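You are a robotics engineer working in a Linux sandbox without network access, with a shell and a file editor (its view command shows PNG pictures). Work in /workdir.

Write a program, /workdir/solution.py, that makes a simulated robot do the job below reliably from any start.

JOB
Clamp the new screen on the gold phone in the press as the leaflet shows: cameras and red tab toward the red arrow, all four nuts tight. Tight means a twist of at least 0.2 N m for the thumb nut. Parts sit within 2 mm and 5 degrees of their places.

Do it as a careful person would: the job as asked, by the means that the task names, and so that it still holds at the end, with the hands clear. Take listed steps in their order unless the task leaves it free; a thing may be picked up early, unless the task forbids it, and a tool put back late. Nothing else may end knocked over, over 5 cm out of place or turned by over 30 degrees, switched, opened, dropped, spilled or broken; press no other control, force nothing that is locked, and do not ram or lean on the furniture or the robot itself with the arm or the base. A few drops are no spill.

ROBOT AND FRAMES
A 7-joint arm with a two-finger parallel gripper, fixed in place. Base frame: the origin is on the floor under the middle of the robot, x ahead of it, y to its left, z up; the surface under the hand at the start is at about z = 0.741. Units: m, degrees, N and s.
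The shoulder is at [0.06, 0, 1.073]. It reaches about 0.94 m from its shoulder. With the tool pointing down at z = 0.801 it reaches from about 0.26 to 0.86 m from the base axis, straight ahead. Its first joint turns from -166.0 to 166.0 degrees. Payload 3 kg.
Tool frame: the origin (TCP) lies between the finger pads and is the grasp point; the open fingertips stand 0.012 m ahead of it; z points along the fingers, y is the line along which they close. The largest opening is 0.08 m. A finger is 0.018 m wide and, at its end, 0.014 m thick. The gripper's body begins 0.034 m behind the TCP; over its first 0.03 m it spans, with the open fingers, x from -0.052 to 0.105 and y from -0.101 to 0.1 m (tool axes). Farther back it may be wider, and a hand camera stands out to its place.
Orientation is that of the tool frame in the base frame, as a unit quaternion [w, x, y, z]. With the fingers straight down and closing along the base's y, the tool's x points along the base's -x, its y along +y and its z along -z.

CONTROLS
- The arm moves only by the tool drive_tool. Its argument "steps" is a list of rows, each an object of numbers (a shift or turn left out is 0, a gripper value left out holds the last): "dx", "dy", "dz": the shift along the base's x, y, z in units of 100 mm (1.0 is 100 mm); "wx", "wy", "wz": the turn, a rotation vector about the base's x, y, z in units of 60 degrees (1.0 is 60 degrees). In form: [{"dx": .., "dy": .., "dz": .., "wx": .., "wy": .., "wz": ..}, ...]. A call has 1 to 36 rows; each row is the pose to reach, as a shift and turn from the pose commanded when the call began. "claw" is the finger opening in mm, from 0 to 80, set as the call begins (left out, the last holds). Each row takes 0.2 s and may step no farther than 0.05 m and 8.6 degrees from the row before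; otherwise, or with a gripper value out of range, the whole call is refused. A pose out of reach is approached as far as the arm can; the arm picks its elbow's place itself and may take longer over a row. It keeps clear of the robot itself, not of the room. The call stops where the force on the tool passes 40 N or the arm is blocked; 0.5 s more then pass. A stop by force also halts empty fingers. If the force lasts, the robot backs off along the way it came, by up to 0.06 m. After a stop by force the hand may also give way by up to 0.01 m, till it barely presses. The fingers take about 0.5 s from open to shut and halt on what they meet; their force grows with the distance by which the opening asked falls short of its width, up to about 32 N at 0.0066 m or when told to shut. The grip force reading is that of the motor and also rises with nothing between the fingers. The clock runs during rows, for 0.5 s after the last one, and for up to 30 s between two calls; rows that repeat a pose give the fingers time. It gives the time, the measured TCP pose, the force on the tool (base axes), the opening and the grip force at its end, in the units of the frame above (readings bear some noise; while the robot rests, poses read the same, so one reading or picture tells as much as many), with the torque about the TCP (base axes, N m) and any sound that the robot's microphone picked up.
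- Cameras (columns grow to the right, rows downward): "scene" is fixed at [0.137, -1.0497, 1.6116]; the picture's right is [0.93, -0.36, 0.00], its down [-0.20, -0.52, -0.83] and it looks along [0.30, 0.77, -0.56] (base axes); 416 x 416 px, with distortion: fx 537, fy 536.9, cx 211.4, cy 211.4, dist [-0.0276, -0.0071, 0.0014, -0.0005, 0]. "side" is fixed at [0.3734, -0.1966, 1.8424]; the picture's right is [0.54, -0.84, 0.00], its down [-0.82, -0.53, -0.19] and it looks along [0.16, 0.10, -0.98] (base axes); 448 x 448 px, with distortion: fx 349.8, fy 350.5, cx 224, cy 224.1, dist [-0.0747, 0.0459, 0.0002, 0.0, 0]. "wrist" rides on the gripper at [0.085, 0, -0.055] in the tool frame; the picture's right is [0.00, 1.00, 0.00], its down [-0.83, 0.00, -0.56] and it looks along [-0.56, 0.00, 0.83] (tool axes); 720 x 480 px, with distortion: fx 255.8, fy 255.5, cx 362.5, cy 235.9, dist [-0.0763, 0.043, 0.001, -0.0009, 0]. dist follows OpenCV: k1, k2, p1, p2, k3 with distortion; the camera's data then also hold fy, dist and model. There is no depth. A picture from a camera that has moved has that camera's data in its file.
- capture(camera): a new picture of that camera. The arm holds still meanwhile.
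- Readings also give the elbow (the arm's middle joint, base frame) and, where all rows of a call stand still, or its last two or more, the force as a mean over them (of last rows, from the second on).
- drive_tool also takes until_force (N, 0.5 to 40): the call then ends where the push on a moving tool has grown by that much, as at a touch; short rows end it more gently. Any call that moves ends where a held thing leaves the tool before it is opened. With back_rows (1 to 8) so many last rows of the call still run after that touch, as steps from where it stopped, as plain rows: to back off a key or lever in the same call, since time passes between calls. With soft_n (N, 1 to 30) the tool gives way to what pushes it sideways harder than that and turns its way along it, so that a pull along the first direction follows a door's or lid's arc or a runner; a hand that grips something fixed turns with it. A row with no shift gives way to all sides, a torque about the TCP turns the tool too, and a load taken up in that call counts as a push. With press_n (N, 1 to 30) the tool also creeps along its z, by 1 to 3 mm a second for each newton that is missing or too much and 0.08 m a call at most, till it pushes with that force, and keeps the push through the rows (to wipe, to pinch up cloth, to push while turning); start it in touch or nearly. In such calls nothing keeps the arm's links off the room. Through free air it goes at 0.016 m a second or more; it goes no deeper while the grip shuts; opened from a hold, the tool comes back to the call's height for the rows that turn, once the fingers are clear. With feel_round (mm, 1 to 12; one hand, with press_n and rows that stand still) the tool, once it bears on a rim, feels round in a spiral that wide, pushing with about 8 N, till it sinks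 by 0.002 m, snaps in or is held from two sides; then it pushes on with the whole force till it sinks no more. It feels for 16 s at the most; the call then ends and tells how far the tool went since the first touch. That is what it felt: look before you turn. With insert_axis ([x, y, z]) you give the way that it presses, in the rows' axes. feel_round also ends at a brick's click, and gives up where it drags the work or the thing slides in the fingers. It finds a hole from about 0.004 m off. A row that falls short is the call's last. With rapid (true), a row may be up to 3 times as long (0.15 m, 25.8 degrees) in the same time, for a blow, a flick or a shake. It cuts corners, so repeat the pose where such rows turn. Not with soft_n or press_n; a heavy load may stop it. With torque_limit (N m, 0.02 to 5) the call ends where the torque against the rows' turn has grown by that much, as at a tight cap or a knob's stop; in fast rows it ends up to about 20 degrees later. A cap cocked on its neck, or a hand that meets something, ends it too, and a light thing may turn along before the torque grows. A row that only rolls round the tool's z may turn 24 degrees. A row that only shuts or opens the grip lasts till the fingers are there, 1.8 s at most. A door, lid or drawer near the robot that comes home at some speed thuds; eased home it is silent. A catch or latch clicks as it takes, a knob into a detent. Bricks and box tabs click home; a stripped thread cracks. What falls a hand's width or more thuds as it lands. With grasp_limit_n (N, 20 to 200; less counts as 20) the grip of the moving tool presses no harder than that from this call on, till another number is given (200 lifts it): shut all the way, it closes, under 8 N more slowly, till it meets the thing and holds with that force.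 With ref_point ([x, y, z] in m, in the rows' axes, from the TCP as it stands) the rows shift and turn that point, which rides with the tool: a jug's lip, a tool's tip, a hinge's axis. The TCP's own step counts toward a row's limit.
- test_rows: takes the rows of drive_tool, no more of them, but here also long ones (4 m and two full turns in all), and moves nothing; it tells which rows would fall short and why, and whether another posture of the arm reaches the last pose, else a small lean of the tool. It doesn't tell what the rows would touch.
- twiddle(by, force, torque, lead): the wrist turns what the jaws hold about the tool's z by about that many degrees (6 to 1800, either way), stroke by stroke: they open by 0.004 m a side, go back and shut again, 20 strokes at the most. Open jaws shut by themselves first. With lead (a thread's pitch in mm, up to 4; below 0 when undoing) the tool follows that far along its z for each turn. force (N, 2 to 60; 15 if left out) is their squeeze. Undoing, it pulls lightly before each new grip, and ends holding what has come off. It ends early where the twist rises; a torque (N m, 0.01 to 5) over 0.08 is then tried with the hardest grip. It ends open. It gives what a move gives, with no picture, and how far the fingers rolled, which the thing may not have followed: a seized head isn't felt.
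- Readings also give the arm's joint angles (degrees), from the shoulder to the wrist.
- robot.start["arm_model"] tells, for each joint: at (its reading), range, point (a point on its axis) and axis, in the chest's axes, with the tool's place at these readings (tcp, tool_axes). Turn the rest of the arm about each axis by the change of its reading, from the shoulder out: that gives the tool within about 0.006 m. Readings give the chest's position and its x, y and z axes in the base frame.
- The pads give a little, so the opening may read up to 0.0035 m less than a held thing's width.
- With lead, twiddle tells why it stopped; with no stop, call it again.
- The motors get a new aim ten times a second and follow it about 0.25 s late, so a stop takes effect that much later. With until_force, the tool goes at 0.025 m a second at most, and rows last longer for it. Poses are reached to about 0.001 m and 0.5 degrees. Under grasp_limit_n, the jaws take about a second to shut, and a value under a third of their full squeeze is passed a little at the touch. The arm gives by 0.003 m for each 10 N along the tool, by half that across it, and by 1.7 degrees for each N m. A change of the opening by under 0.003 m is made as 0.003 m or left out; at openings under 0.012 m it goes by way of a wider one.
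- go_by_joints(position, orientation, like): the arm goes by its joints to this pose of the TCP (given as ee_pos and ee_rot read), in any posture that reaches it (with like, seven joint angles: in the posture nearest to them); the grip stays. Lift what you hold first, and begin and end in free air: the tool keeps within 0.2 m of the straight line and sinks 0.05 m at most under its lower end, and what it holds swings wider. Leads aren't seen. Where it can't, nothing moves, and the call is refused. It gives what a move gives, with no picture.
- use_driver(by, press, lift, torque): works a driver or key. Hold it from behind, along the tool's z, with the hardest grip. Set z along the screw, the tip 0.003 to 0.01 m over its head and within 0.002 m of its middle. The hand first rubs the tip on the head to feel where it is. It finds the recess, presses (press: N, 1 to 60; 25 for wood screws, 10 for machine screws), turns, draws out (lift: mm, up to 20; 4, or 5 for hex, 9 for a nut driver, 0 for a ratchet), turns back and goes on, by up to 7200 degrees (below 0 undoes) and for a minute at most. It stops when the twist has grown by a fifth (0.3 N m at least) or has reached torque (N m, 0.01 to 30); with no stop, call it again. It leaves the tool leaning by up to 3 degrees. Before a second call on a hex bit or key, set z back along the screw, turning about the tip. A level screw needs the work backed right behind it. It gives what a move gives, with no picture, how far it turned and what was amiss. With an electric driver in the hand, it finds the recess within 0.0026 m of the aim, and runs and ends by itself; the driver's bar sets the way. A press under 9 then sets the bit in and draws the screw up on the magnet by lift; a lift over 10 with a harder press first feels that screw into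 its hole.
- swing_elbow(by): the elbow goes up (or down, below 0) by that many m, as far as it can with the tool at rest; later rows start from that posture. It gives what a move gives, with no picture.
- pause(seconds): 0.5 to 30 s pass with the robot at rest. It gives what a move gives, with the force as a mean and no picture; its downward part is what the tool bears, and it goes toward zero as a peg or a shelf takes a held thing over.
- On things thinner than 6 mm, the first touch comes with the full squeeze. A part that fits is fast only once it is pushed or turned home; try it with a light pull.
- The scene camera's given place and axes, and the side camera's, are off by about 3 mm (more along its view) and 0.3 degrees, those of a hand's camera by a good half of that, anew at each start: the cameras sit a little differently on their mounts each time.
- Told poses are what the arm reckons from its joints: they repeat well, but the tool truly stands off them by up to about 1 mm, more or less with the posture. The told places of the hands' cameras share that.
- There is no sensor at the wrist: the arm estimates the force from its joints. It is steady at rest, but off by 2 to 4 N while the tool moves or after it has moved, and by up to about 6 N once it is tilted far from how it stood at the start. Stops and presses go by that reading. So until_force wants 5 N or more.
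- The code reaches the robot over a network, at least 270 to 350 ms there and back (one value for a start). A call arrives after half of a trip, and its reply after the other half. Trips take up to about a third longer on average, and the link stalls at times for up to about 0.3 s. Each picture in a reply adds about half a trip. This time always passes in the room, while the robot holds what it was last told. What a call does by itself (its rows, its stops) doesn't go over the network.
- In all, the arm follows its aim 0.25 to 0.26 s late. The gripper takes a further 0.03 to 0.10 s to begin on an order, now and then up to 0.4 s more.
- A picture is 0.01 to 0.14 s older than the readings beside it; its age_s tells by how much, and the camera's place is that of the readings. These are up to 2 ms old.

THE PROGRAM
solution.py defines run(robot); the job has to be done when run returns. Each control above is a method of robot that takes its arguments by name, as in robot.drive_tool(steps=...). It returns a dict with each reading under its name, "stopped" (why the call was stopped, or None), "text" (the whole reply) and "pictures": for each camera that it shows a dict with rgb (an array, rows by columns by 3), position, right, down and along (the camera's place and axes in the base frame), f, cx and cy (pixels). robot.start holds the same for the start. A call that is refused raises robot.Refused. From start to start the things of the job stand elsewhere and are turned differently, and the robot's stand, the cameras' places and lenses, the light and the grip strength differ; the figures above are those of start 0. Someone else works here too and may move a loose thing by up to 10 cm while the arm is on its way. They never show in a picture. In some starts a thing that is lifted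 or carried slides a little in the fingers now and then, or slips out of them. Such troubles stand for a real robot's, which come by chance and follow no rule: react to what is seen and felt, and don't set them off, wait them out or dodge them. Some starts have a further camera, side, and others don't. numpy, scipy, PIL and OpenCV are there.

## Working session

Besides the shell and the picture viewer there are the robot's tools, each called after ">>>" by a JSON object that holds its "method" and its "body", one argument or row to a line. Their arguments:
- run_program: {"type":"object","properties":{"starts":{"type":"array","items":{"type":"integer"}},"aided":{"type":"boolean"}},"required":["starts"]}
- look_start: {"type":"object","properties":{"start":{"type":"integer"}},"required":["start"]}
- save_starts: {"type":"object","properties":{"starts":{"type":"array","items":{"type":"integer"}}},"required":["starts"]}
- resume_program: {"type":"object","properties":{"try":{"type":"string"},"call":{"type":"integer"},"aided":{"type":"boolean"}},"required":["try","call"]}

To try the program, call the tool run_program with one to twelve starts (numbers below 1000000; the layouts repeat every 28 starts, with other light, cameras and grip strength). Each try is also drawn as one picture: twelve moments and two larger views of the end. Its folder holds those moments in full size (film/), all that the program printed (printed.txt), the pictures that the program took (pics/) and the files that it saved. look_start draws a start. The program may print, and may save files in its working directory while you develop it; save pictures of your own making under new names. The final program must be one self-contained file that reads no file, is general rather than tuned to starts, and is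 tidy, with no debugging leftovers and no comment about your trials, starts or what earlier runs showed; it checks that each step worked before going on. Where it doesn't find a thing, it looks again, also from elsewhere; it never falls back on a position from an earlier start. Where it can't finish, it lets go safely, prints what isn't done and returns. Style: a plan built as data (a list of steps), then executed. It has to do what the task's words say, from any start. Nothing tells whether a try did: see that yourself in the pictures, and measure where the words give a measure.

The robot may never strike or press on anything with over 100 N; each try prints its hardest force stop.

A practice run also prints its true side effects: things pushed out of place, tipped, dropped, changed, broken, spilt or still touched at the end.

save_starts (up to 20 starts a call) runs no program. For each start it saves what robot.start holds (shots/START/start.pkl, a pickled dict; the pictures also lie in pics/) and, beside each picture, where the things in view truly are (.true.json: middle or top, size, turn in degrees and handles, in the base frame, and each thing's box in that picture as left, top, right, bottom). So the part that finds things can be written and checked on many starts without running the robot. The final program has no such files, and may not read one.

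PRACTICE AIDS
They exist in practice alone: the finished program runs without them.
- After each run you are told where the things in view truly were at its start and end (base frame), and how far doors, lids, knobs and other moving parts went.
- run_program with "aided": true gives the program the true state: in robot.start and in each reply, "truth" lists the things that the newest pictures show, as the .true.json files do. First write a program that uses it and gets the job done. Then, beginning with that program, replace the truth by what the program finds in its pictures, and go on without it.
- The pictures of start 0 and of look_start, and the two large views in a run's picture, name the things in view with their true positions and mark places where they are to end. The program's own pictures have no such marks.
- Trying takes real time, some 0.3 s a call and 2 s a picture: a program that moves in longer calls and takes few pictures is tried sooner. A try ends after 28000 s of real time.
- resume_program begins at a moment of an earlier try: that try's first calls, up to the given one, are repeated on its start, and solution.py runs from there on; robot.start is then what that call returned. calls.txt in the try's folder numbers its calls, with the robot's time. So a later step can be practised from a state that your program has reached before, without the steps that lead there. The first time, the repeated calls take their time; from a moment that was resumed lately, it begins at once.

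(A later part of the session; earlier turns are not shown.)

```bash
cd /workdir && ls && wc -l src/*.py && cat mk.sh && cat src/a_head.py src/b_shape.py
```

```text
dev
mk.sh
pics
runs
shots
solution.py
src
src_v1
src_v2
start0
view
   84 src/a_head.py
  230 src/b_shape.py
  335 src/c_vision.py
  213 src/d_arm.py
  288 src/e_bench.py
  242 src/f_job.py
  288 src/g_job.py
   38 src/z_plan.py
 1718 total
#!/bin/sh
cat src/*.py "$@" > solution.py && python3 -c "import ast;ast.parse(open('solution.py').read())"
"""Clamp a new screen on the gold phone in the press, in the leaflet's order.

Lengths are in metres and angles in degrees. A pose is a 4 x 4 matrix. The frame of a part has
its origin in the middle of its underside, x along its length and z up. On the press base, the
phone and the screen, -x is the end with the arrow, the cameras and the red tab.
"""
import copy
import itertools
from contextlib import suppress
from dataclasses import dataclass
from typing import NamedTuple

import cv2
import numpy as np
from scipy import ndimage
from scipy.spatial import ConvexHull
from scipy.spatial.transform import Rotation

MM = 0.001
UP = np.array([0.0, 0.0, 1.0])


class Trouble(Exception):
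    """A step did not work out."""


# ---------------------------------------------------------------------------------------------
# Poses
# ---------------------------------------------------------------------------------------------

def pose(position=(0, 0, 0), turn=(0, 0, 0)):
    """The pose with this position and rotation vector."""
    result = np.eye(4)
    result[:3, :3] = Rotation.from_rotvec(turn, degrees=True).as_matrix()
    result[:3, 3] = position
    return result


def level(position, heading=0.0):
    return pose(position, (0, 0, heading))


def inverse(frame):
    return np.linalg.inv(frame)


def apply(frame, points):
    return np.asarray(points) @ frame[:3, :3].T + frame[:3, 3]


def shifted(frame, shift):
    return pose(shift) @ frame


def turn_between(first, second):
    """The rotation vector, in the outer frame's axes, that turns the first pose into the second."""
    return Rotation.from_matrix(second[:3, :3] @ first[:3, :3].T).as_rotvec(degrees=True)


def gap_between(first, second):
    return np.linalg.norm(second[:3, 3] - first[:3, 3])


def yaw_of(frame):
    return np.degrees(np.arctan2(frame[1, 0], frame[0, 0]))


def tilt_of(frame):
    return np.degrees(np.arccos(np.clip(frame[2, 2], -1, 1)))


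def levelled(frame, height=0.0):
    """The pose made upright about the point at this height on its axis."""
    return level(apply(frame, height * UP) - height * UP, yaw_of(frame))


def wrap(angle, period=360.0):
    return (angle + period / 2) % period - period / 2


def unit(vectors):
    return vectors / np.linalg.norm(vectors, axis=-1, keepdims=True)


# ---------------------------------------------------------------------------------------------
# Shapes of the parts
# ---------------------------------------------------------------------------------------------

# Mixes of red, green and blue that are higher inside a contour than outside it.
ANY = (0.0, 0.0, 0.0)
DARK = (-0.58, -0.58, -0.58)
LIGHT = (0.58, 0.58, 0.58)
BLUE = (-0.3, -0.7, 1.0)
YELLOW = (0.9, 0.0, -0.9)
GREEN = (-0.4, 1.0, -0.6)
RED = (1.0, -0.7, -0.3)


def oblong(length, width, radius=0.0, at=(0, 0)):
    """The corners of a rounded rectangle, counter-clockwise, in millimetres."""
    corners = []
    for quarter, sign in enumerate(((1, 1), (-1, 1), (-1, -1), (1, -1))):
        centre = np.multiply(sign, (length / 2 - radius, width / 2 - radius)) + at
        for angle in (quarter + np.linspace(0, 1, 6 if radius else 1)) * np.pi / 2:
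            corners.append(centre + radius * np.array([np.cos(angle), np.sin(angle)]))
    return np.array(corners)


def circle(diameter, at=(0, 0), sides=24):
    angles = np.arange(sides) * 2 * np.pi / sides
    return np.c_[np.cos(angles), np.sin(angles)] * diameter / 2 + at


class Shape:
    """Convex solids, with the edges along which a picture of them is measured."""

    def __init__(self, spacing=2.3):
        self.solids, self.corners, self.edges, self.spacing = [], [], [], spacing

    def solid(self, corners):
        corners = np.asarray(corners) * MM
        self.corners.append(corners)
        self.solids.append(np.unique(ConvexHull(corners).equations.round(8), axis=0))
        return self

    def line(self, start, end, colour, is_mark):
        length = np.linalg.norm(end - start)
        count = max(1, round(length / self.spacing))
        for share in (np.arange(count) + 0.5) / count:
            point = (start + share * (end - start)) * MM
            self.edges.append(np.r_[point, (end - start) / length, colour, is_mark])

    def contour(self, outline, height, colour, is_mark=True):
        """A level contour, counter-clockwise as it is seen.

        A mark counts wherever it shows, any other contour only as silhouette.
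        """
        ring = np.c_[outline, np.full(len(outline), height)]
        for start, end in zip(ring, np.roll(ring, -1, axis=0)):
            self.line(start, end, colour, is_mark)
        return self

    def prism(self, outline, bottom, top, colour=None):
        """An upright solid. With a colour, its silhouette is measured too."""
        self.solid([(x, y, z) for x, y in outline for z in (bottom, top)])
        if colour is not None:
            self.contour(outline, top, colour, False).contour(outline, bottom, colour, False)
            for corner in outline:
                self.line(np.r_[corner, bottom], np.r_[corner, top], colour, False)
        return self

    def depth(self, frame, origin, rays):
        """How far along each ray the shape at this pose is met; infinite where it is not."""
        origin, rays = apply(inverse(frame), origin), rays @ frame[:3, :3]
        nearest = np.full(len(rays), np.inf)
        for planes in self.solids:
            rate = rays @ planes[:, :3].T + 1e-12
            reach = -(planes[:, :3] @ origin + planes[:, 3]) / rate
            enter = np.where(rate < 0, reach, 0).max(axis=1)
            leave = np.where(rate > 0, reach, np.inf).min(axis=1)
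            nearest = np.where(enter < leave, np.minimum(nearest, enter), nearest)
        return nearest


def hand_shape(opening):
    """The fingers and the gripper's body in the tool frame, drawn a little large."""
    shape, half = Shape(), opening / MM / 2
    for side in (-1, 1):
        shape.solid([(x, side * (half + y), z) for x in (-11, 11)
                     for y, z in ((-1.5, 13), (15, 13), (-1.5, -10), (21, -10))])
        shape.solid([(x, side * (half + y), z) for x in (-13, 13)
                     for y, z in ((-1, -8), (19, -6), (-1, -36), (30, -36))])
    return shape.prism(oblong(44, 210), -100, -33)


FIRM, GENTLE = 200, 20          # limits of the grip force
SIGNS = np.array([(1, 1), (-1, -1), (-1, 1), (1, -1)])
POSTS = SIGNS * (56, 45)


def base_shape():
    shape = Shape().prism(oblong(180, 124, 7.5), 0, 15)
    shape.contour(oblong(180, 124, 7.5), 15, ANY, is_mark=False)
    shape.contour([(-87.5, 0), (-74, -13.6), (-74, 13.6)], 15, RED)
    for post in POSTS:
        shape.prism(circle(6, post, 12), 15, 76.5).contour(circle(10.6, post, 12), 17.7, LIGHT)
    return shape


def covered_base_shape():
    """What shows of the base under the plate, and of the posts over it."""
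    shape = Shape().prism(oblong(180, 124, 7.5), 0, 15)
    shape.contour(oblong(180, 124, 7.5), 15, ANY, is_mark=False)
    for post in POSTS:
        shape.prism(circle(5.6, post, 12), 56, 76.3, ANY)
    return shape


def mould_shape():
    shape = Shape().prism(oblong(135.2, 44), 1, 10.3, BLUE)
    for sign in SIGNS:
        shape.prism(oblong(23.2, 18.8, at=sign * (56, 25.1)), 1, 10.3, BLUE)
        shape.prism(oblong(23.2, 4.8, at=sign * (56, 32.1)), 1, 26.2, BLUE)
        shape.prism(oblong(4.8, 18.8, at=sign * (65.2, 25.1)), 1, 26.2, BLUE)
    for x in (-44, 44):
        shape.contour(circle(6.4, (x, 0), 16), 10.3, DARK)
    return shape


def phone_shape():
    shape = Shape().prism(oblong(124.2, 58.4, 7.7), 0, 7.5)
    shape.contour(oblong(124.2, 58.4, 7.7), 7.5, ANY, is_mark=False)
    for length, width, at in ((51.4, 38.3, (11.1, 0)), (16.4, 26.3, (-29.7, 7)),
                              (11.9, 20.3, (50.5, 0))):
        shape.contour(oblong(length, width, at=at), 7.5, LIGHT)
    for y in (2.4, -12.7):
        shape.contour(circle(8.5, (-49.4, y), 12), 7.5, DARK)
    return shape


def screen_shape():
    shape = Shape().prism(oblong(123.9, 57.6, 7.8), 0, 3)
    shape.contour(oblong(123.9, 57.6, 7.8), 3, ANY, is_mark=False)
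    return shape.contour(oblong(14, 23.3, 3, (-53, 0)), 3, RED)


def pad_shape():
    return Shape().prism(oblong(123.4, 57.4, 8), 1.2, 9.4, YELLOW)


def plate_shape():
    shape = Shape().prism(oblong(144, 116, 6), 0, 8).prism(oblong(60, 15.5, 2.5), 8, 26)
    shape.contour(oblong(144, 116, 6), 8, ANY, is_mark=False)
    for post in POSTS:
        shape.contour(circle(6.9, post, 16), 8, DARK)
    return shape


def buffer_shape():
    shape, hole = Shape(1).prism(circle(17.7), 1.3, 15.5, GREEN), circle(6.5, sides=16)
    return shape.contour(hole, 15.5, DARK).contour(hole[::-1], 1.3, DARK)


def nut_shape():
    shape = Shape(1.5).prism(circle(26.9), 5.9, 14.4, YELLOW).prism(circle(16), 0, 6, YELLOW)
    return shape.contour(circle(6), 15.1, DARK).contour(circle(6.3)[::-1], 0, DARK)


def leaflet_shape():
    """The sheet, with the origin in the middle of its lower edge and z out of its face."""
    outline = oblong(420, 297, at=(0, 150))
    return Shape().prism(outline, -10, 0).contour(outline, 0, LIGHT)


@dataclass(frozen=True, eq=False)
class Kind:
    """What a part looks like and how it is handled. The lengths are in millimetres."""
    name: str
    shape: Shape
    period: int                 # the turn after which it is the same again; 0 for a round part
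    hues: tuple                 # of the patch by which it is spotted; empty for a dark patch
    patch: tuple                # that patch's length, width and height over the underside
    usual_share: float = 0.9    # of its edge points that agree with a right fit
    red_mark: tuple = ()
    tilts: tuple = ()           # at which a round part can come to rest after a fall
    grips: tuple = ()           # (x, y, z, heading, width)
    force: int = FIRM
    seat: float = 0             # the height of its underside in the press
    hover: float = 20           # how far over the seat it is lined up
    fall: float = 5             # from how far over the seat it is guided home when let go

    @property
    def turns(self):
        return [level((0, 0, 0), turn) for turn in range(0, 360, self.period or 15)]

    def middle(self, frame):
        return apply(frame, self.patch[2] * MM * UP)

    def apart(self, frame, other):
        """Whether two parts of this kind can lie at these poses."""
        return np.linalg.norm(self.middle(frame) - self.middle(other)) > 0.7 * self.patch[1] * MM

    def bottom(self, frame):
        return apply(frame, np.vstack(self.shape.corners))[:, 2].min()


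def grips_across(height, width, step, headings=(0,)):
    return tuple((step * x, 0, height, heading, width) for x in range(-2, 3) for heading in headings)


BRACKET_GRIPS = tuple((65.2 * x, 17.5 * y, 26, 90, 4.8) for x, y in SIGNS)

COVERED_BASE = covered_base_shape()
LEAFLET = leaflet_shape()
WALL = Shape().prism(oblong(1400, 60, at=(0, 205)), 0, 500)
REST_HEIGHT = 14 * MM
REST = Shape().prism(oblong(104, 46), -REST_HEIGHT / MM, 0)
BASE = Kind("press base", base_shape(), 360, (), (180, 124, 15), red_mark=(-79, 0, 15))
MOULD = Kind("mould", mould_shape(), 180, (207, 240), (135, 69, 15), 0.8,
             grips=grips_across(13.5, 44, 12) + BRACKET_GRIPS, seat=15)
PHONE = Kind("phone", phone_shape(), 360, (33, 178), (121, 55, 7),
             grips=grips_across(10, 58.4, 11, (0, 180)), seat=25.3)
SCREEN = Kind("screen", screen_shape(), 360, (), (124, 58, 3), red_mark=(-53, 0, 3),
              grips=grips_across(11, 57.6, 11, (0, 180)), force=GENTLE, seat=33.3)
PAD = Kind("pad", pad_shape(), 180, (18, 36), (123, 57, 8), 0.8,
           grips=grips_across(14, 57.4, 11), force=GENTLE, seat=36)
PLATE = Kind("plate", plate_shape(), 180, (), (60, 18, 20), 0.85,
             grips=grips_across(22, 15.5, 10) + ((0, 0, 22, 90, 60),), seat=46, hover=37, fall=24)
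BUFFER = Kind("buffer", buffer_shape(), 0, (105, 170), (20, 18, 9), 0.8, tilts=(90,),
              grips=((0, 0, 15.5, 0, 17.7),), force=GENTLE, seat=54, hover=29, fall=18)
NUT = Kind("nut", nut_shape(), 0, (35, 65), (28, 21, 10), 0.75, tilts=(47, 90, 180),
           grips=((0, 0, 15.5, 0, 26.9),), force=GENTLE, seat=75.5, hover=8, fall=1.2)
```

```bash
cd /workdir && cat src/c_vision.py
```

```text
# ---------------------------------------------------------------------------------------------
# Measuring poses in pictures
# ---------------------------------------------------------------------------------------------

class View:
    """A picture with its camera. The camera frame has x to the right, y down and z ahead."""

    def __init__(self, picture):
        self.image = np.asarray(picture["rgb"], np.float32)
        self.told = pose(picture["position"])
        axes = np.c_[picture["right"], picture["down"], picture["along"]]
        self.told[:3, :3] = Rotation.from_matrix(axes).as_matrix()
        self.frame = self.told
        self.focal = np.array([picture["f"], picture.get("fy", picture["f"])])
        self.centre = np.array([picture["cx"], picture["cy"]])
        self.dist = np.r_[picture.get("dist", ()), np.zeros(5)][:5]
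        self.blockers = []

    def pixels(self, local):
        """Where points given in the camera frame show."""
        depth = np.maximum(local[..., 2], 1e-4)
        x, y = np.clip(local[..., 0] / depth, -3, 3), np.clip(local[..., 1] / depth, -3, 3)
        k1, k2, p1, p2, k3 = self.dist
        square = x * x + y * y
        bounded = np.minimum(square, 2 * np.sum((self.centre / self.focal) ** 2))
        gain = 1 + bounded * (k1 + bounded * (k2 + bounded * k3))
        u = x * gain + 2 * p1 * x * y + p2 * (square + 2 * x * x)
        v = y * gain + 2 * p2 * x * y + p1 * (square + 2 * y * y)
        return np.stack([u, v], -1) * self.focal + self.centre

    def project(self, points):
        return self.pixels(apply(inverse(self.frame), points))

    def rays(self, pixels):
        """The directions in which these pixels look."""
        plain = (np.reshape(pixels, (-1, 1, 2)) - self.centre) / self.focal
        local = cv2.undistortPoints(plain, np.eye(3), self.dist)[:, 0]
        return unit(np.c_[local, np.ones(len(local))]) @ self.frame[:3, :3].T

    def contains(self, pixels, margin=0):
        size = np.array(self.image.shape[1::-1])
        return ((pixels >= margin) & (pixels <= size - 1 - margin)).all(axis=-1)

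    def sample(self, pixels):
        pixels = pixels.astype(np.float32)
        return cv2.remap(self.image, pixels[..., 0], pixels[..., 1], cv2.INTER_CUBIC,
                         borderMode=cv2.BORDER_REPLICATE)

    def hidden(self, points, blockers=()):
        """Which points lie behind the hand or behind one of the (shape, pose) blockers."""
        eye = self.frame[:3, 3]
        hidden = np.zeros(len(points), bool)
        for shape, frame in [*self.blockers, *blockers]:
            hidden |= shape.depth(frame, eye, points - eye) < 0.998
        return hidden

    def shows(self, points, blockers=()):
        return self.contains(self.project(points), 4) & ~self.hidden(points, blockers)


def visible_edges(view, shape, frame, blockers):
    """The edge points that the view shows: own coordinates, pixels, outward normals, colours."""
    edges = np.asarray(shape.edges)
    points, along = apply(frame, edges[:, :3]), edges[:, 3:6] @ frame[:3, :3].T
    eye = view.frame[:3, 3]
    keep = view.contains(view.project(points), 6)
    keep[keep] = shape.depth(frame, eye, points[keep] - eye) > 0.994
    edges, points, along = edges[keep], points[keep], along[keep]
    rays, is_mark = points - eye, edges[:, 9] > 0
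    across = unit(np.cross(rays, along)) * np.linalg.norm(rays, axis=1)[:, None] / view.focal[0]

    def free(offset):
        return np.isinf(shape.depth(frame, eye, rays + offset * across))

    one_side, other_side = free(0.03) & free(3), free(-0.03) & free(-3)
    keep = is_mark | (one_side != other_side)
    across[~is_mark & other_side] *= -1
    for offset in (-3, 3):
        keep &= ~view.hidden(points + offset * across, blockers)
        keep &= ~is_mark | (shape.depth(frame, eye, rays + offset * across) > 0.96)
    points, along, across = points[keep], along[keep], across[keep]
    pixels = view.project(points)
    normals = unit(view.project(points + 1e-4 * along) - pixels)[:, ::-1] * (1, -1)
    normals *= np.sign(np.sum(normals * (view.project(points + across) - pixels), 1))[:, None]
    return edges[keep, :3], pixels, normals, edges[keep, 6:9]


def match_edges(view, shape, frame, blockers, reach):
    """Find the shape's edges within reach pixels of where the pose puts them.

    Returns their own coordinates, the pixels found, the normals and weights (0 where none).
    """
    local, pixels, normals, colours = visible_edges(view, shape, frame, blockers)
    if not len(local):
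        return local, pixels, normals, np.zeros(0)
    offsets = np.arange(-reach - 2.5, reach + 2.6, 0.5)
    lines = pixels[:, None] + offsets[:, None] * normals[:, None]
    along = normals[:, None, ::-1] * (1, -1)
    profiles = sum(view.sample(lines + step * along) for step in (-1, 0, 1)) / 3
    slopes = -2 * ndimage.gaussian_filter1d(profiles, 1.4, axis=1, order=1, mode="nearest")
    strength = np.where(colours.any(axis=1)[:, None], np.einsum("nkc,nc->nk", slopes, colours),
                        np.linalg.norm(slopes, axis=2))
    peaks = (strength > np.roll(strength, 1, 1)) & (strength >= np.roll(strength, -1, 1))
    peaks &= np.abs(offsets) <= reach
    score = peaks * np.sqrt(np.maximum(strength, 0)) * np.exp(-0.7 * (offsets / reach) ** 2)
    best, rows = np.clip(score.argmax(axis=1), 1, len(offsets) - 2), np.arange(len(local))
    before, top, after = (strength[rows, best + step] for step in (-1, 0, 1))
    found = offsets[best] + 0.25 * (before - after) / np.minimum(before - 2 * top + after, -1e-6)
    weights = np.clip((top - 2.5) / 8, 0, 1) * (score.max(axis=1) > 0)
    return local, pixels + np.clip(found, -reach, reach)[:, None] * normals, normals, weights


def solve(errors, weights, spread, values, scale):
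    """Robust least squares; the values are drawn toward zero with the given spreads."""
    for _ in range(4):
        now = errors(values)
        slopes = np.array([errors(values + 1e-3 * step) - now for step in np.eye(len(values))]).T
        slopes *= 1e3
        trust = weights / (1 + (now / scale) ** 2) ** 2
        normal = slopes.T @ (slopes * trust[:, None]) + np.diag(1 / spread ** 2)
        values = values - np.linalg.solve(normal, slopes.T @ (trust * now) + values / spread ** 2)
    return values


def nudge(values):
    """The small motion given as three millimetres and three degrees."""
    return pose(values[:3] * MM, values[3:6])


class Fit(NamedTuple):
    frame: np.ndarray
    share: float = 0.0          # of the visible edge points, those that agree with the pose
    count: int = 0
    correction: np.ndarray = np.eye(4)

    def suits(self, kind):
        return self.share > kind.usual_share - 0.27 and self.count > 20


def fit(views, shape, guess, spread, blockers=(), reaches=(8, 5, 3, 2), start=0.0):
    """Fit a pose near the guess. The spread tells how far it may be off, along and about its axes.

    With six more spreads, a correction of the camera's place on the hand is fitted as well.
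    """
    spread, calibrating = np.asarray(spread, float), len(spread) > 6
    values, views = start * spread, [copy.copy(view) for view in views]
    for reach in reaches:
        matches = [match_edges(view, shape, guess @ nudge(values), blockers, reach)
                   for view in views]
        weights = np.concatenate([match[3] for match in matches] + [[]])
        if np.count_nonzero(weights) < 12:
            return Fit(guess)

        def errors(trial):
            parts = []
            for view, (local, found, normals, _) in zip(views, matches):
                camera = view.told @ nudge(trial[6:]) if calibrating else view.frame
                pixels = view.pixels(apply(inverse(camera) @ guess @ nudge(trial), local))
                parts.append(np.sum((pixels - found) * normals, axis=1))
            return np.concatenate(parts)

        values = solve(errors, weights, spread, values, max(0.6, reach / 3))
        for view in views if calibrating else ():
            view.frame = view.told @ nudge(values[6:])
    agree = (np.abs(errors(values)) < 0.8) & (weights > 0)
    correction = nudge(values[6:]) if calibrating else np.eye(4)
    return Fit(guess @ nudge(values), agree.mean(), agree.sum(), correction)


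def best_fit(views, shape, guess, spread, blockers=(), enough=0.88):
    """A fit can lock onto a neighbouring edge, so a poor one is tried again from all round."""
    best = fit(views, shape, guess, spread, blockers, (4, 3, 2))
    axes = np.eye(len(spread))[np.flatnonzero(np.asarray(spread[:6]) > 1.5)]
    for start in [0.0, *(sign * axis for axis in axes for sign in (0.8, -0.8))]:
        if best.share >= enough:
            break
        best = max(best, fit(views, shape, guess, spread, blockers, start=start),
                   key=lambda result: result.share * result.count)
    return best


# ---------------------------------------------------------------------------------------------
# Finding parts in pictures
# ---------------------------------------------------------------------------------------------

def patches(view, hues):
    """The outlines of the patches with these hues, or of the dark ones, at several thresholds."""
    smooth = cv2.GaussianBlur(view.image / 255, (0, 0), 0.7)
    hue, saturation, value = cv2.split(cv2.cvtColor(smooth, cv2.COLOR_RGB2HSV))
    if hues:
        masks = [(hue > hues[0]) & (hue < hues[1]) & (saturation > least)
                 for least in (0.4, 0.25, 0.14)]
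        masks = [ndimage.binary_closing(mask, iterations=2) for mask in masks]
    else:
        masks = [ndimage.binary_opening(value < share * np.median(value))
                 for share in (0.38, 0.48, 0.58, 0.7, 0.85)]
    for mask in masks:
        outlines, _ = cv2.findContours(mask.astype(np.uint8), cv2.RETR_LIST, cv2.CHAIN_APPROX_NONE)
        yield from (cv2.convexHull(outline) for outline in outlines if len(outline) > 16)


def guesses(view, kind, heights):
    """Level poses, at these heights, at which a patch of the kind's colour and size shows."""
    eye, room, found = view.frame[:3, 3], 12 + 2 * kind.patch[2], []
    for outline, height in itertools.product(patches(view, kind.hues), heights):
        rays = view.rays(outline)
        if rays[:, 2].max() > -0.4 or height > eye[2] - 0.06:
            continue
        points = eye + rays * (height + kind.patch[2] * MM - eye[2]) / rays[:, 2:]
        middle, size, angle = cv2.minAreaRect((points[:, :2] / MM).astype(np.float32))
        excess = np.sort(size)[::-1] - kind.patch[:2]
        guess = level([*np.multiply(middle, MM), height], angle + 90 * (size[1] > size[0]))
        if (excess > -5 - 0.1 * np.array(kind.patch[:2])).all() and (excess < room).all():
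            if all(gap_between(guess, other) > 3 * MM for other in found):
                found.append(guess)
    return found


def marked(views, kind, frame):
    """Whether the red mark, if the kind has one, shows where this pose puts it."""
    if not kind.red_mark:
        return True
    points = apply(frame, (kind.red_mark + np.outer((-7, 0, 7), (0, 1, 0))) * MM)
    colours = [colour for view in views
               for colour in view.sample(view.project(points)[None])[0, view.shows(points)]]
    return any(red - green > 0.1 * red + 8 + 2 * abs(green - blue) for red, green, blue in colours)


def leeway(kind, shift, rise, tilt, turn):
    """The spread of a fit for this kind; a round part has no heading."""
    return [shift, shift, rise, tilt, tilt, turn if kind.period else 0.01]


def level_pose(view, kind, guess, blockers):
    """The pose near the guess at which a part that lies flat shows in one view, or None."""
    spread = leeway(kind, 10, 8 if kind.period else 1, 0.3, 10)
    fits = [fit([view], kind.shape, guess @ level((0, 0, 0), turn), spread, blockers)
            for turn in ((0, 180) if kind.period == 360 else (0,))]
    fits = [result for result in fits if result.share > 0.45 and marked([view], kind, result.frame)]
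    return max(fits, key=lambda result: result.share).frame if fits else None


def fallen_pose(views, kind, guess, blockers):
    """The pose near the guess at which a part that may lie anyhow shows in the views, or None."""
    if kind.period:
        turns = [level((0, 0, 0), turn) @ pose(turn=tilt) for turn in range(0, kind.period, 180)
                 for tilt in ((0, 0, 0), (15, 0, 0), (-15, 0, 0), (0, 8, 0), (0, -8, 0))]
    else:
        turns = [level((0, 0, 0), turn) @ pose(turn=(0, tilt, 0)) for tilt in (0, *kind.tilts)
                 for turn in range(0, 360, 30 if tilt % 180 else 360)]
    fits = []
    for turn in turns:
        frame = shifted(guess @ turn, kind.middle(guess) - kind.middle(guess @ turn))
        frame = shifted(frame, (guess[2, 3] - kind.bottom(frame)) * UP)
        fits.append(fit(views, kind.shape, frame, leeway(kind, 8, 5, 8, 6), blockers,
                        (12, 8, 5, 3, 2)))
    fits = [result for result in fits if result.count > 20 and marked(views, kind, result.frame)
            and kind.bottom(result.frame) > guess[2, 3] - 9 * MM]
    return max(fits, key=lambda result: result.share).frame if fits else None


def find(views, kind, heights, blockers=(), plausible=lambda frame: True, fallen=False):
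    """The fits for every place where a part of this kind shows in the views, the best first."""
    found, tried = [], []

    def is_new(frame):
        return all(kind.apart(frame, other.frame) for other in found)

    for view in views:
        for guess in filter(plausible, guesses(view, kind, heights)):
            middle = kind.middle(guess)[None]
            if not is_new(guess) or view.hidden(middle, blockers)[0]:
                continue
            near = sorted((other for other in views if other.shows(middle, blockers)[0]),
                          key=lambda other: gap_between(other.frame, guess))[:4]
            if not fallen:
                frame = level_pose(view, kind, guess, blockers)
            elif len(near) > 1 and all(gap_between(guess, other) > 8 * MM for other in tried):
                tried.append(guess)
                frame = fallen_pose(near[:3], kind, guess, blockers)
            else:
                continue
            if frame is not None:
                result = best_fit(near, kind.shape, frame, leeway(kind, 4, 4, 4 if fallen else 1, 2),
                                  blockers, kind.usual_share - 0.05)
                if result.suits(kind) and is_new(result.frame) and plausible(result.frame):
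                    found.append(result)
    return sorted(found, key=lambda result: -result.share)


def tracked_points(first, second):
    """The places of the corners that can be followed from one view into the other."""
    before, after = (cv2.cvtColor(view.image.astype(np.uint8), cv2.COLOR_RGB2GRAY)
                     for view in (first, second))
    corners = cv2.goodFeaturesToTrack(before, 1200, 0.005, 4)
    if corners is None:
        return np.zeros((0, 3))
    rays = first.rays(corners)
    ends = np.array(second.project(first.frame[:3, 3] + 0.4 * rays)[:, None], np.float32, order="C")
    ends, status, _ = cv2.calcOpticalFlowPyrLK(before, after, corners, ends, winSize=(13, 13),
                                               maxLevel=2, flags=cv2.OPTFLOW_USE_INITIAL_FLOW)
    others = second.rays(ends)
    normals = np.cross(rays, others)
    baseline = second.frame[:3, 3] - first.frame[:3, 3]
    ranges = np.sum(np.cross(baseline, others) * normals, 1) / (np.sum(normals ** 2, 1) + 1e-12)
    points = first.frame[:3, 3] + ranges[:, None] * rays
    misses = np.linalg.norm(second.project(points) - ends[:, 0], axis=1)
    return points[(status[:, 0] > 0) & (misses < 0.8) & (ranges > 0.15) & (ranges < 0.8)]


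def find_leaflet(views, base):
    """The leaflet's pose, or None: its print gives its plane, its edges the place in that plane."""
    points = tracked_points(*views) - base[:3, 3]
    points = points[(points[:, 2] > 0.015) & (points[:, 2] < 0.3)
                    & (np.linalg.norm(points[:, :2], axis=1) < 0.5)]
    if len(points) < 40:
        return None
    trios = points[np.random.default_rng(0).integers(len(points), size=(600, 3))]
    normals = unit(np.cross(trios[:, 1] - trios[:, 0], trios[:, 2] - trios[:, 0]) + 1e-12)
    on_plane = np.abs(normals @ points.T - np.sum(normals * trios[:, 0], 1)[:, None]) < 4 * MM
    points = points[on_plane[np.argmax(on_plane.sum(axis=1) * (np.abs(normals[:, 2]) < 0.75))]]
    middle = np.median(points, axis=0)
    normal = np.linalg.svd(points - points.mean(axis=0), full_matrices=False)[2][2]
    normal *= np.sign(normal[2])
    across = unit(np.cross(UP, normal))
    slope = np.cross(normal, across)
    sheet = pose(base[:3, 3] + middle - slope * middle[2] / max(slope[2], 0.1))
    sheet[:3, :3] = np.c_[across, slope, normal]
    sheet = sheet @ pose((0, 0, normal @ (points.mean(axis=0) - middle)))
    fits = [fit(views, LEAFLET, sheet @ pose((offset, 0, 0)), [15, 5, 4, 1, 1, 0.3])
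            for offset in np.arange(-0.12, 0.121, 0.02)]
    best = max(fits, key=lambda result: result.count)
    return best.frame if best.share > 0.65 else None
```

```bash
cd /workdir && cat src/d_arm.py
```

```text
# ---------------------------------------------------------------------------------------------
# The arm
# ---------------------------------------------------------------------------------------------

SHOULDER = np.array([0.06, 0.0, 1.073])
DOWN = pose(turn=(0, 180, 0))
FULL_STRETCH = 0.712        # from the shoulder to the wrist, with a little to spare
MIDDLE_TWIST = 45           # the hand's heading against the arm's, with the last joint centred


def azimuth(point):
    return np.degrees(np.arctan2(point[1] - SHOULDER[1], point[0] - SHOULDER[0]))


def radius(point):
    return np.hypot(point[0] - SHOULDER[0], point[1] - SHOULDER[1])


def polar(angle, distance, height):
    return apply(level([*SHOULDER[:2], height], angle), [distance, 0, 0])


def hand(position, heading, lean=0.0, roll=0.0):
    """A downward tool pose. The camera looks along the heading; a lean swings the tips that way."""
    return level(position, heading) @ pose(turn=(0, -lean, 0)) @ pose(turn=(roll, 0, 0)) @ DOWN


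def twist(tool):
    """How far the last joint is from the middle of its range."""
    return wrap(yaw_of(tool @ DOWN) - azimuth(tool[:3, 3]) - MIDDLE_TWIST)


def stretch(tool):
    """The distance from the shoulder to the wrist at this tool pose."""
    offset = apply(inverse(tool), SHOULDER) + (0, 0, 0.207)
    return np.hypot(np.hypot(offset[0], offset[1]) - 0.088, offset[2])


def in_reach(tool):
    return stretch(tool) < FULL_STRETCH and radius(tool[:3, 3]) > 0.24 and abs(twist(tool)) < 150


def route(start, goal, step):
    """Poses that lead round the shoulder to the goal, turning the way that the wrist can."""
    def numbers(tool):
        point, upright = tool[:3, 3], tool @ DOWN
        _, pitch, roll = Rotation.from_matrix(upright[:3, :3]).as_euler("ZYX", degrees=True)
        return np.array([azimuth(point), radius(point), point[2], twist(tool), -pitch, roll])

    first, change = numbers(start), numbers(goal) - numbers(start)
    arc = np.radians(change[0]) * (first[1] + max(change[1], 0))
    turn = np.hypot(abs(change[0] + change[3]) + abs(change[5]), change[4])
    count = int(max(1, np.ceil(np.hypot(arc, np.hypot(*change[1:3])) / step), np.ceil(turn / 8)))
    states = first + np.outer(np.arange(1, count + 1) / count, change)
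    return [hand(polar(*state[:3]), state[0] + state[3] + MIDDLE_TWIST, *state[4:])
            for state in states]


class Arm:
    """Moves are made from the measured pose, so that errors do not add up."""

    def __init__(self, robot):
        self.robot = robot
        self.note(robot.start)
        self.mount = inverse(self.tool) @ View(robot.start["pictures"]["wrist"]).told
        self.correction = np.eye(4)

    def note(self, reply):
        w, x, y, z = reply["ee_rot"]
        self.tool = pose(reply["ee_pos"], Rotation.from_quat([x, y, z, w]).as_rotvec(degrees=True))
        self.opening, self.stopped = reply["opening"], reply["stopped"]
        self.swivel = reply["joint angles"][2]

    def follow(self, poses, **options):
        rows = []
        for frame in poses:
            shift, turn = frame[:3, 3] - self.tool[:3, 3], turn_between(self.tool, frame)
            values = map(float, np.r_[shift / 0.1, turn / 60])
            rows.append(dict(zip(("dx", "dy", "dz", "wx", "wy", "wz"), values)))
        self.note(self.robot.drive_tool(steps=rows, **options))

    def move(self, goal, step=0.04, **options):
        """Go to the goal through free air."""
        for _ in range(5):
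            poses = route(self.tool, goal, step)
            self.follow((poses + poses[-1:])[:20], **options)
            if self.stopped:
                raise Trouble(f"the arm was stopped ({self.stopped})")
            turn = np.linalg.norm(turn_between(self.tool, goal))
            if gap_between(self.tool, goal) < 2 * MM and turn < 1.5:
                return
        raise Trouble("the arm does not reach a pose")

    def lift(self, height, step=0.02):
        self.move(shifted(self.tool, height * UP), step)

    def creep(self, goal, force, step=2 * MM):
        """Go down onto the goal, slowly, until something pushes back. Returns whether it did."""
        height = self.tool[2, 3] - goal[2, 3]
        heights = np.linspace(height, 0, int(np.clip(abs(height) / step, 2, 36)) + 1)[1:]
        self.follow([shifted(goal, height * UP) for height in heights], until_force=force)
        return bool(self.stopped)

    def drag(self, shift, **options):
        """Slide something along the table; the load keeps the tool a little short of its aim."""
        self.follow(route(self.tool, shifted(self.tool, shift), 4.5 * MM), **options)

    def feel_in(self, force):
        """Feel round for the way in, from a touch on a rim, and push on."""
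        self.follow([self.tool] * 3, press_n=force, feel_round=3, insert_axis=[0, 0, -1])

    def raise_elbow(self):
        """The elbow drifts sideways as the hand turns; upright it is clear of everything."""
        if abs(self.swivel) > 30:
            self.note(self.robot.swing_elbow(by=0.3))

    def open(self, width):
        self.follow([self.tool], claw=min(80.0, width / MM))

    def shut(self, force):
        self.follow([self.tool], claw=0, grasp_limit_n=force)

    def roll(self, angle, step=20, sink=0.0, **options):
        """Change the grip, then turn the upright hand clockwise.

        Returns whether the twist reached the torque limit, if one is given.
        """
        turns = np.linspace(0, -angle, int(np.ceil(abs(angle) / step)) + 1)
        rows = [{}] * 2 + [{"dz": -sink / 0.1, "wz": float(turn / 60)} for turn in turns]
        self.note(self.robot.drive_tool(steps=rows, **options))
        if self.stopped and "torque" not in self.stopped:
            raise Trouble(f"the hand was stopped ({self.stopped})")
        return bool(self.stopped)

    def look(self):
        """A wrist picture. Its axes are told more finely than those of the tool."""
        view = View(self.robot.capture(camera="wrist")["pictures"]["wrist"])
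        self.tool[:3, :3] = view.told[:3, :3] @ self.mount[:3, :3].T
        view.told = self.tool @ self.mount
        view.frame = view.told @ self.correction
        view.blockers = [(hand_shape(self.opening), self.tool.copy())]
        return view


# ---------------------------------------------------------------------------------------------
# Room for the hand
# ---------------------------------------------------------------------------------------------

def box_points(x, y, z, spacing=5):
    """Points on the faces of a box, whose spans are given in millimetres."""
    axes = [np.linspace(*span, int(np.ceil(np.ptp(span) / spacing)) + 1) for span in (x, y, z)]
    points = np.stack(np.meshgrid(*axes), -1).reshape(-1, 3)
    return points[((points == points.min(0)) | (points == points.max(0))).any(axis=1)] * MM


BODY_POINTS = np.vstack([
    box_points((-22, 22), (-101, 101), (-60, -30)), box_points((-28, 28), (-101, 101), (-115, -60)),
    box_points((-56, -28), (-15, 15), (-84, -43)), box_points((28, 85), (-8, 8), (-100, -66)),
    box_points((74, 100), (-15, 15), (-85, -45)), box_points((100, 113), (-15, 15), (-80, -53)),
    box_points((-47, 47), (-90, 47), (-210, -112), spacing=15)])
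FINGER_POINTS = np.vstack([
    box_points((-9, 9), (0, 15), (-2, 12), 4), box_points((-10, 10), (0, 20), (-14, -2)),
    box_points((-11.5, 11.5), (0, 28), (-34, -14))])


def hand_points(opening):
    finger = FINGER_POINTS + (0, opening / 2, 0)
    return np.vstack([BODY_POINTS, finger, finger * (1, -1, 1)])


def shape_points(shape):
    corners = np.vstack(shape.corners) / MM
    return box_points(*zip(corners.min(axis=0), corners.max(axis=0)))


class Relief:
    """The heights of some (shape, pose) things seen from above, grown sideways by some margins."""
    CELL = 2 * MM

    def __init__(self, things, floor, margins=(3, 6, 10, 16)):
        outlines = [apply(frame, np.vstack(shape.corners))[:, :2] for shape, frame in things]
        self.origin = np.vstack(outlines).min(axis=0) - 0.03
        heights = np.full(self.cells(np.vstack(outlines).max(axis=0) + 0.03), floor, np.float32)
        sky = 500 * UP
        for (shape, frame), outline in zip(things, outlines):
            low, high = self.cells(outline.min(axis=0)), self.cells(outline.max(axis=0))
            cells = np.mgrid[low[0]:high[0] + 1, low[1]:high[1] + 1].reshape(2, -1)
            ground = np.c_[self.origin + cells.T * self.CELL, np.full(cells.shape[1], floor)]
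            tops = sky[2] + (floor - sky[2]) * shape.depth(frame, sky, ground - sky)
            heights[tuple(cells)] = np.maximum(heights[tuple(cells)], tops)
        self.grown = {0: heights}
        for margin in margins:
            size = 2 * int(np.ceil(margin * MM / self.CELL)) + 1
            kernel = cv2.getStructuringElement(cv2.MORPH_ELLIPSE, (size, size))
            self.grown[margin] = cv2.dilate(heights, kernel)

    def cells(self, points):
        return np.rint((points[..., :2] - self.origin) / self.CELL).astype(int)

    def height(self, points, margin=0):
        heights = self.grown[margin]
        return heights[tuple(np.clip(self.cells(points), 0, np.array(heights.shape) - 1).T)]

    def room(self, points):
        """The widest margin with which the points can come straight down here; 0 if none."""
        widest = 0
        for margin in list(self.grown)[1:]:
            if (points[:, 2] < self.height(points, margin)).any():
                break
            widest = margin
        return widest
```

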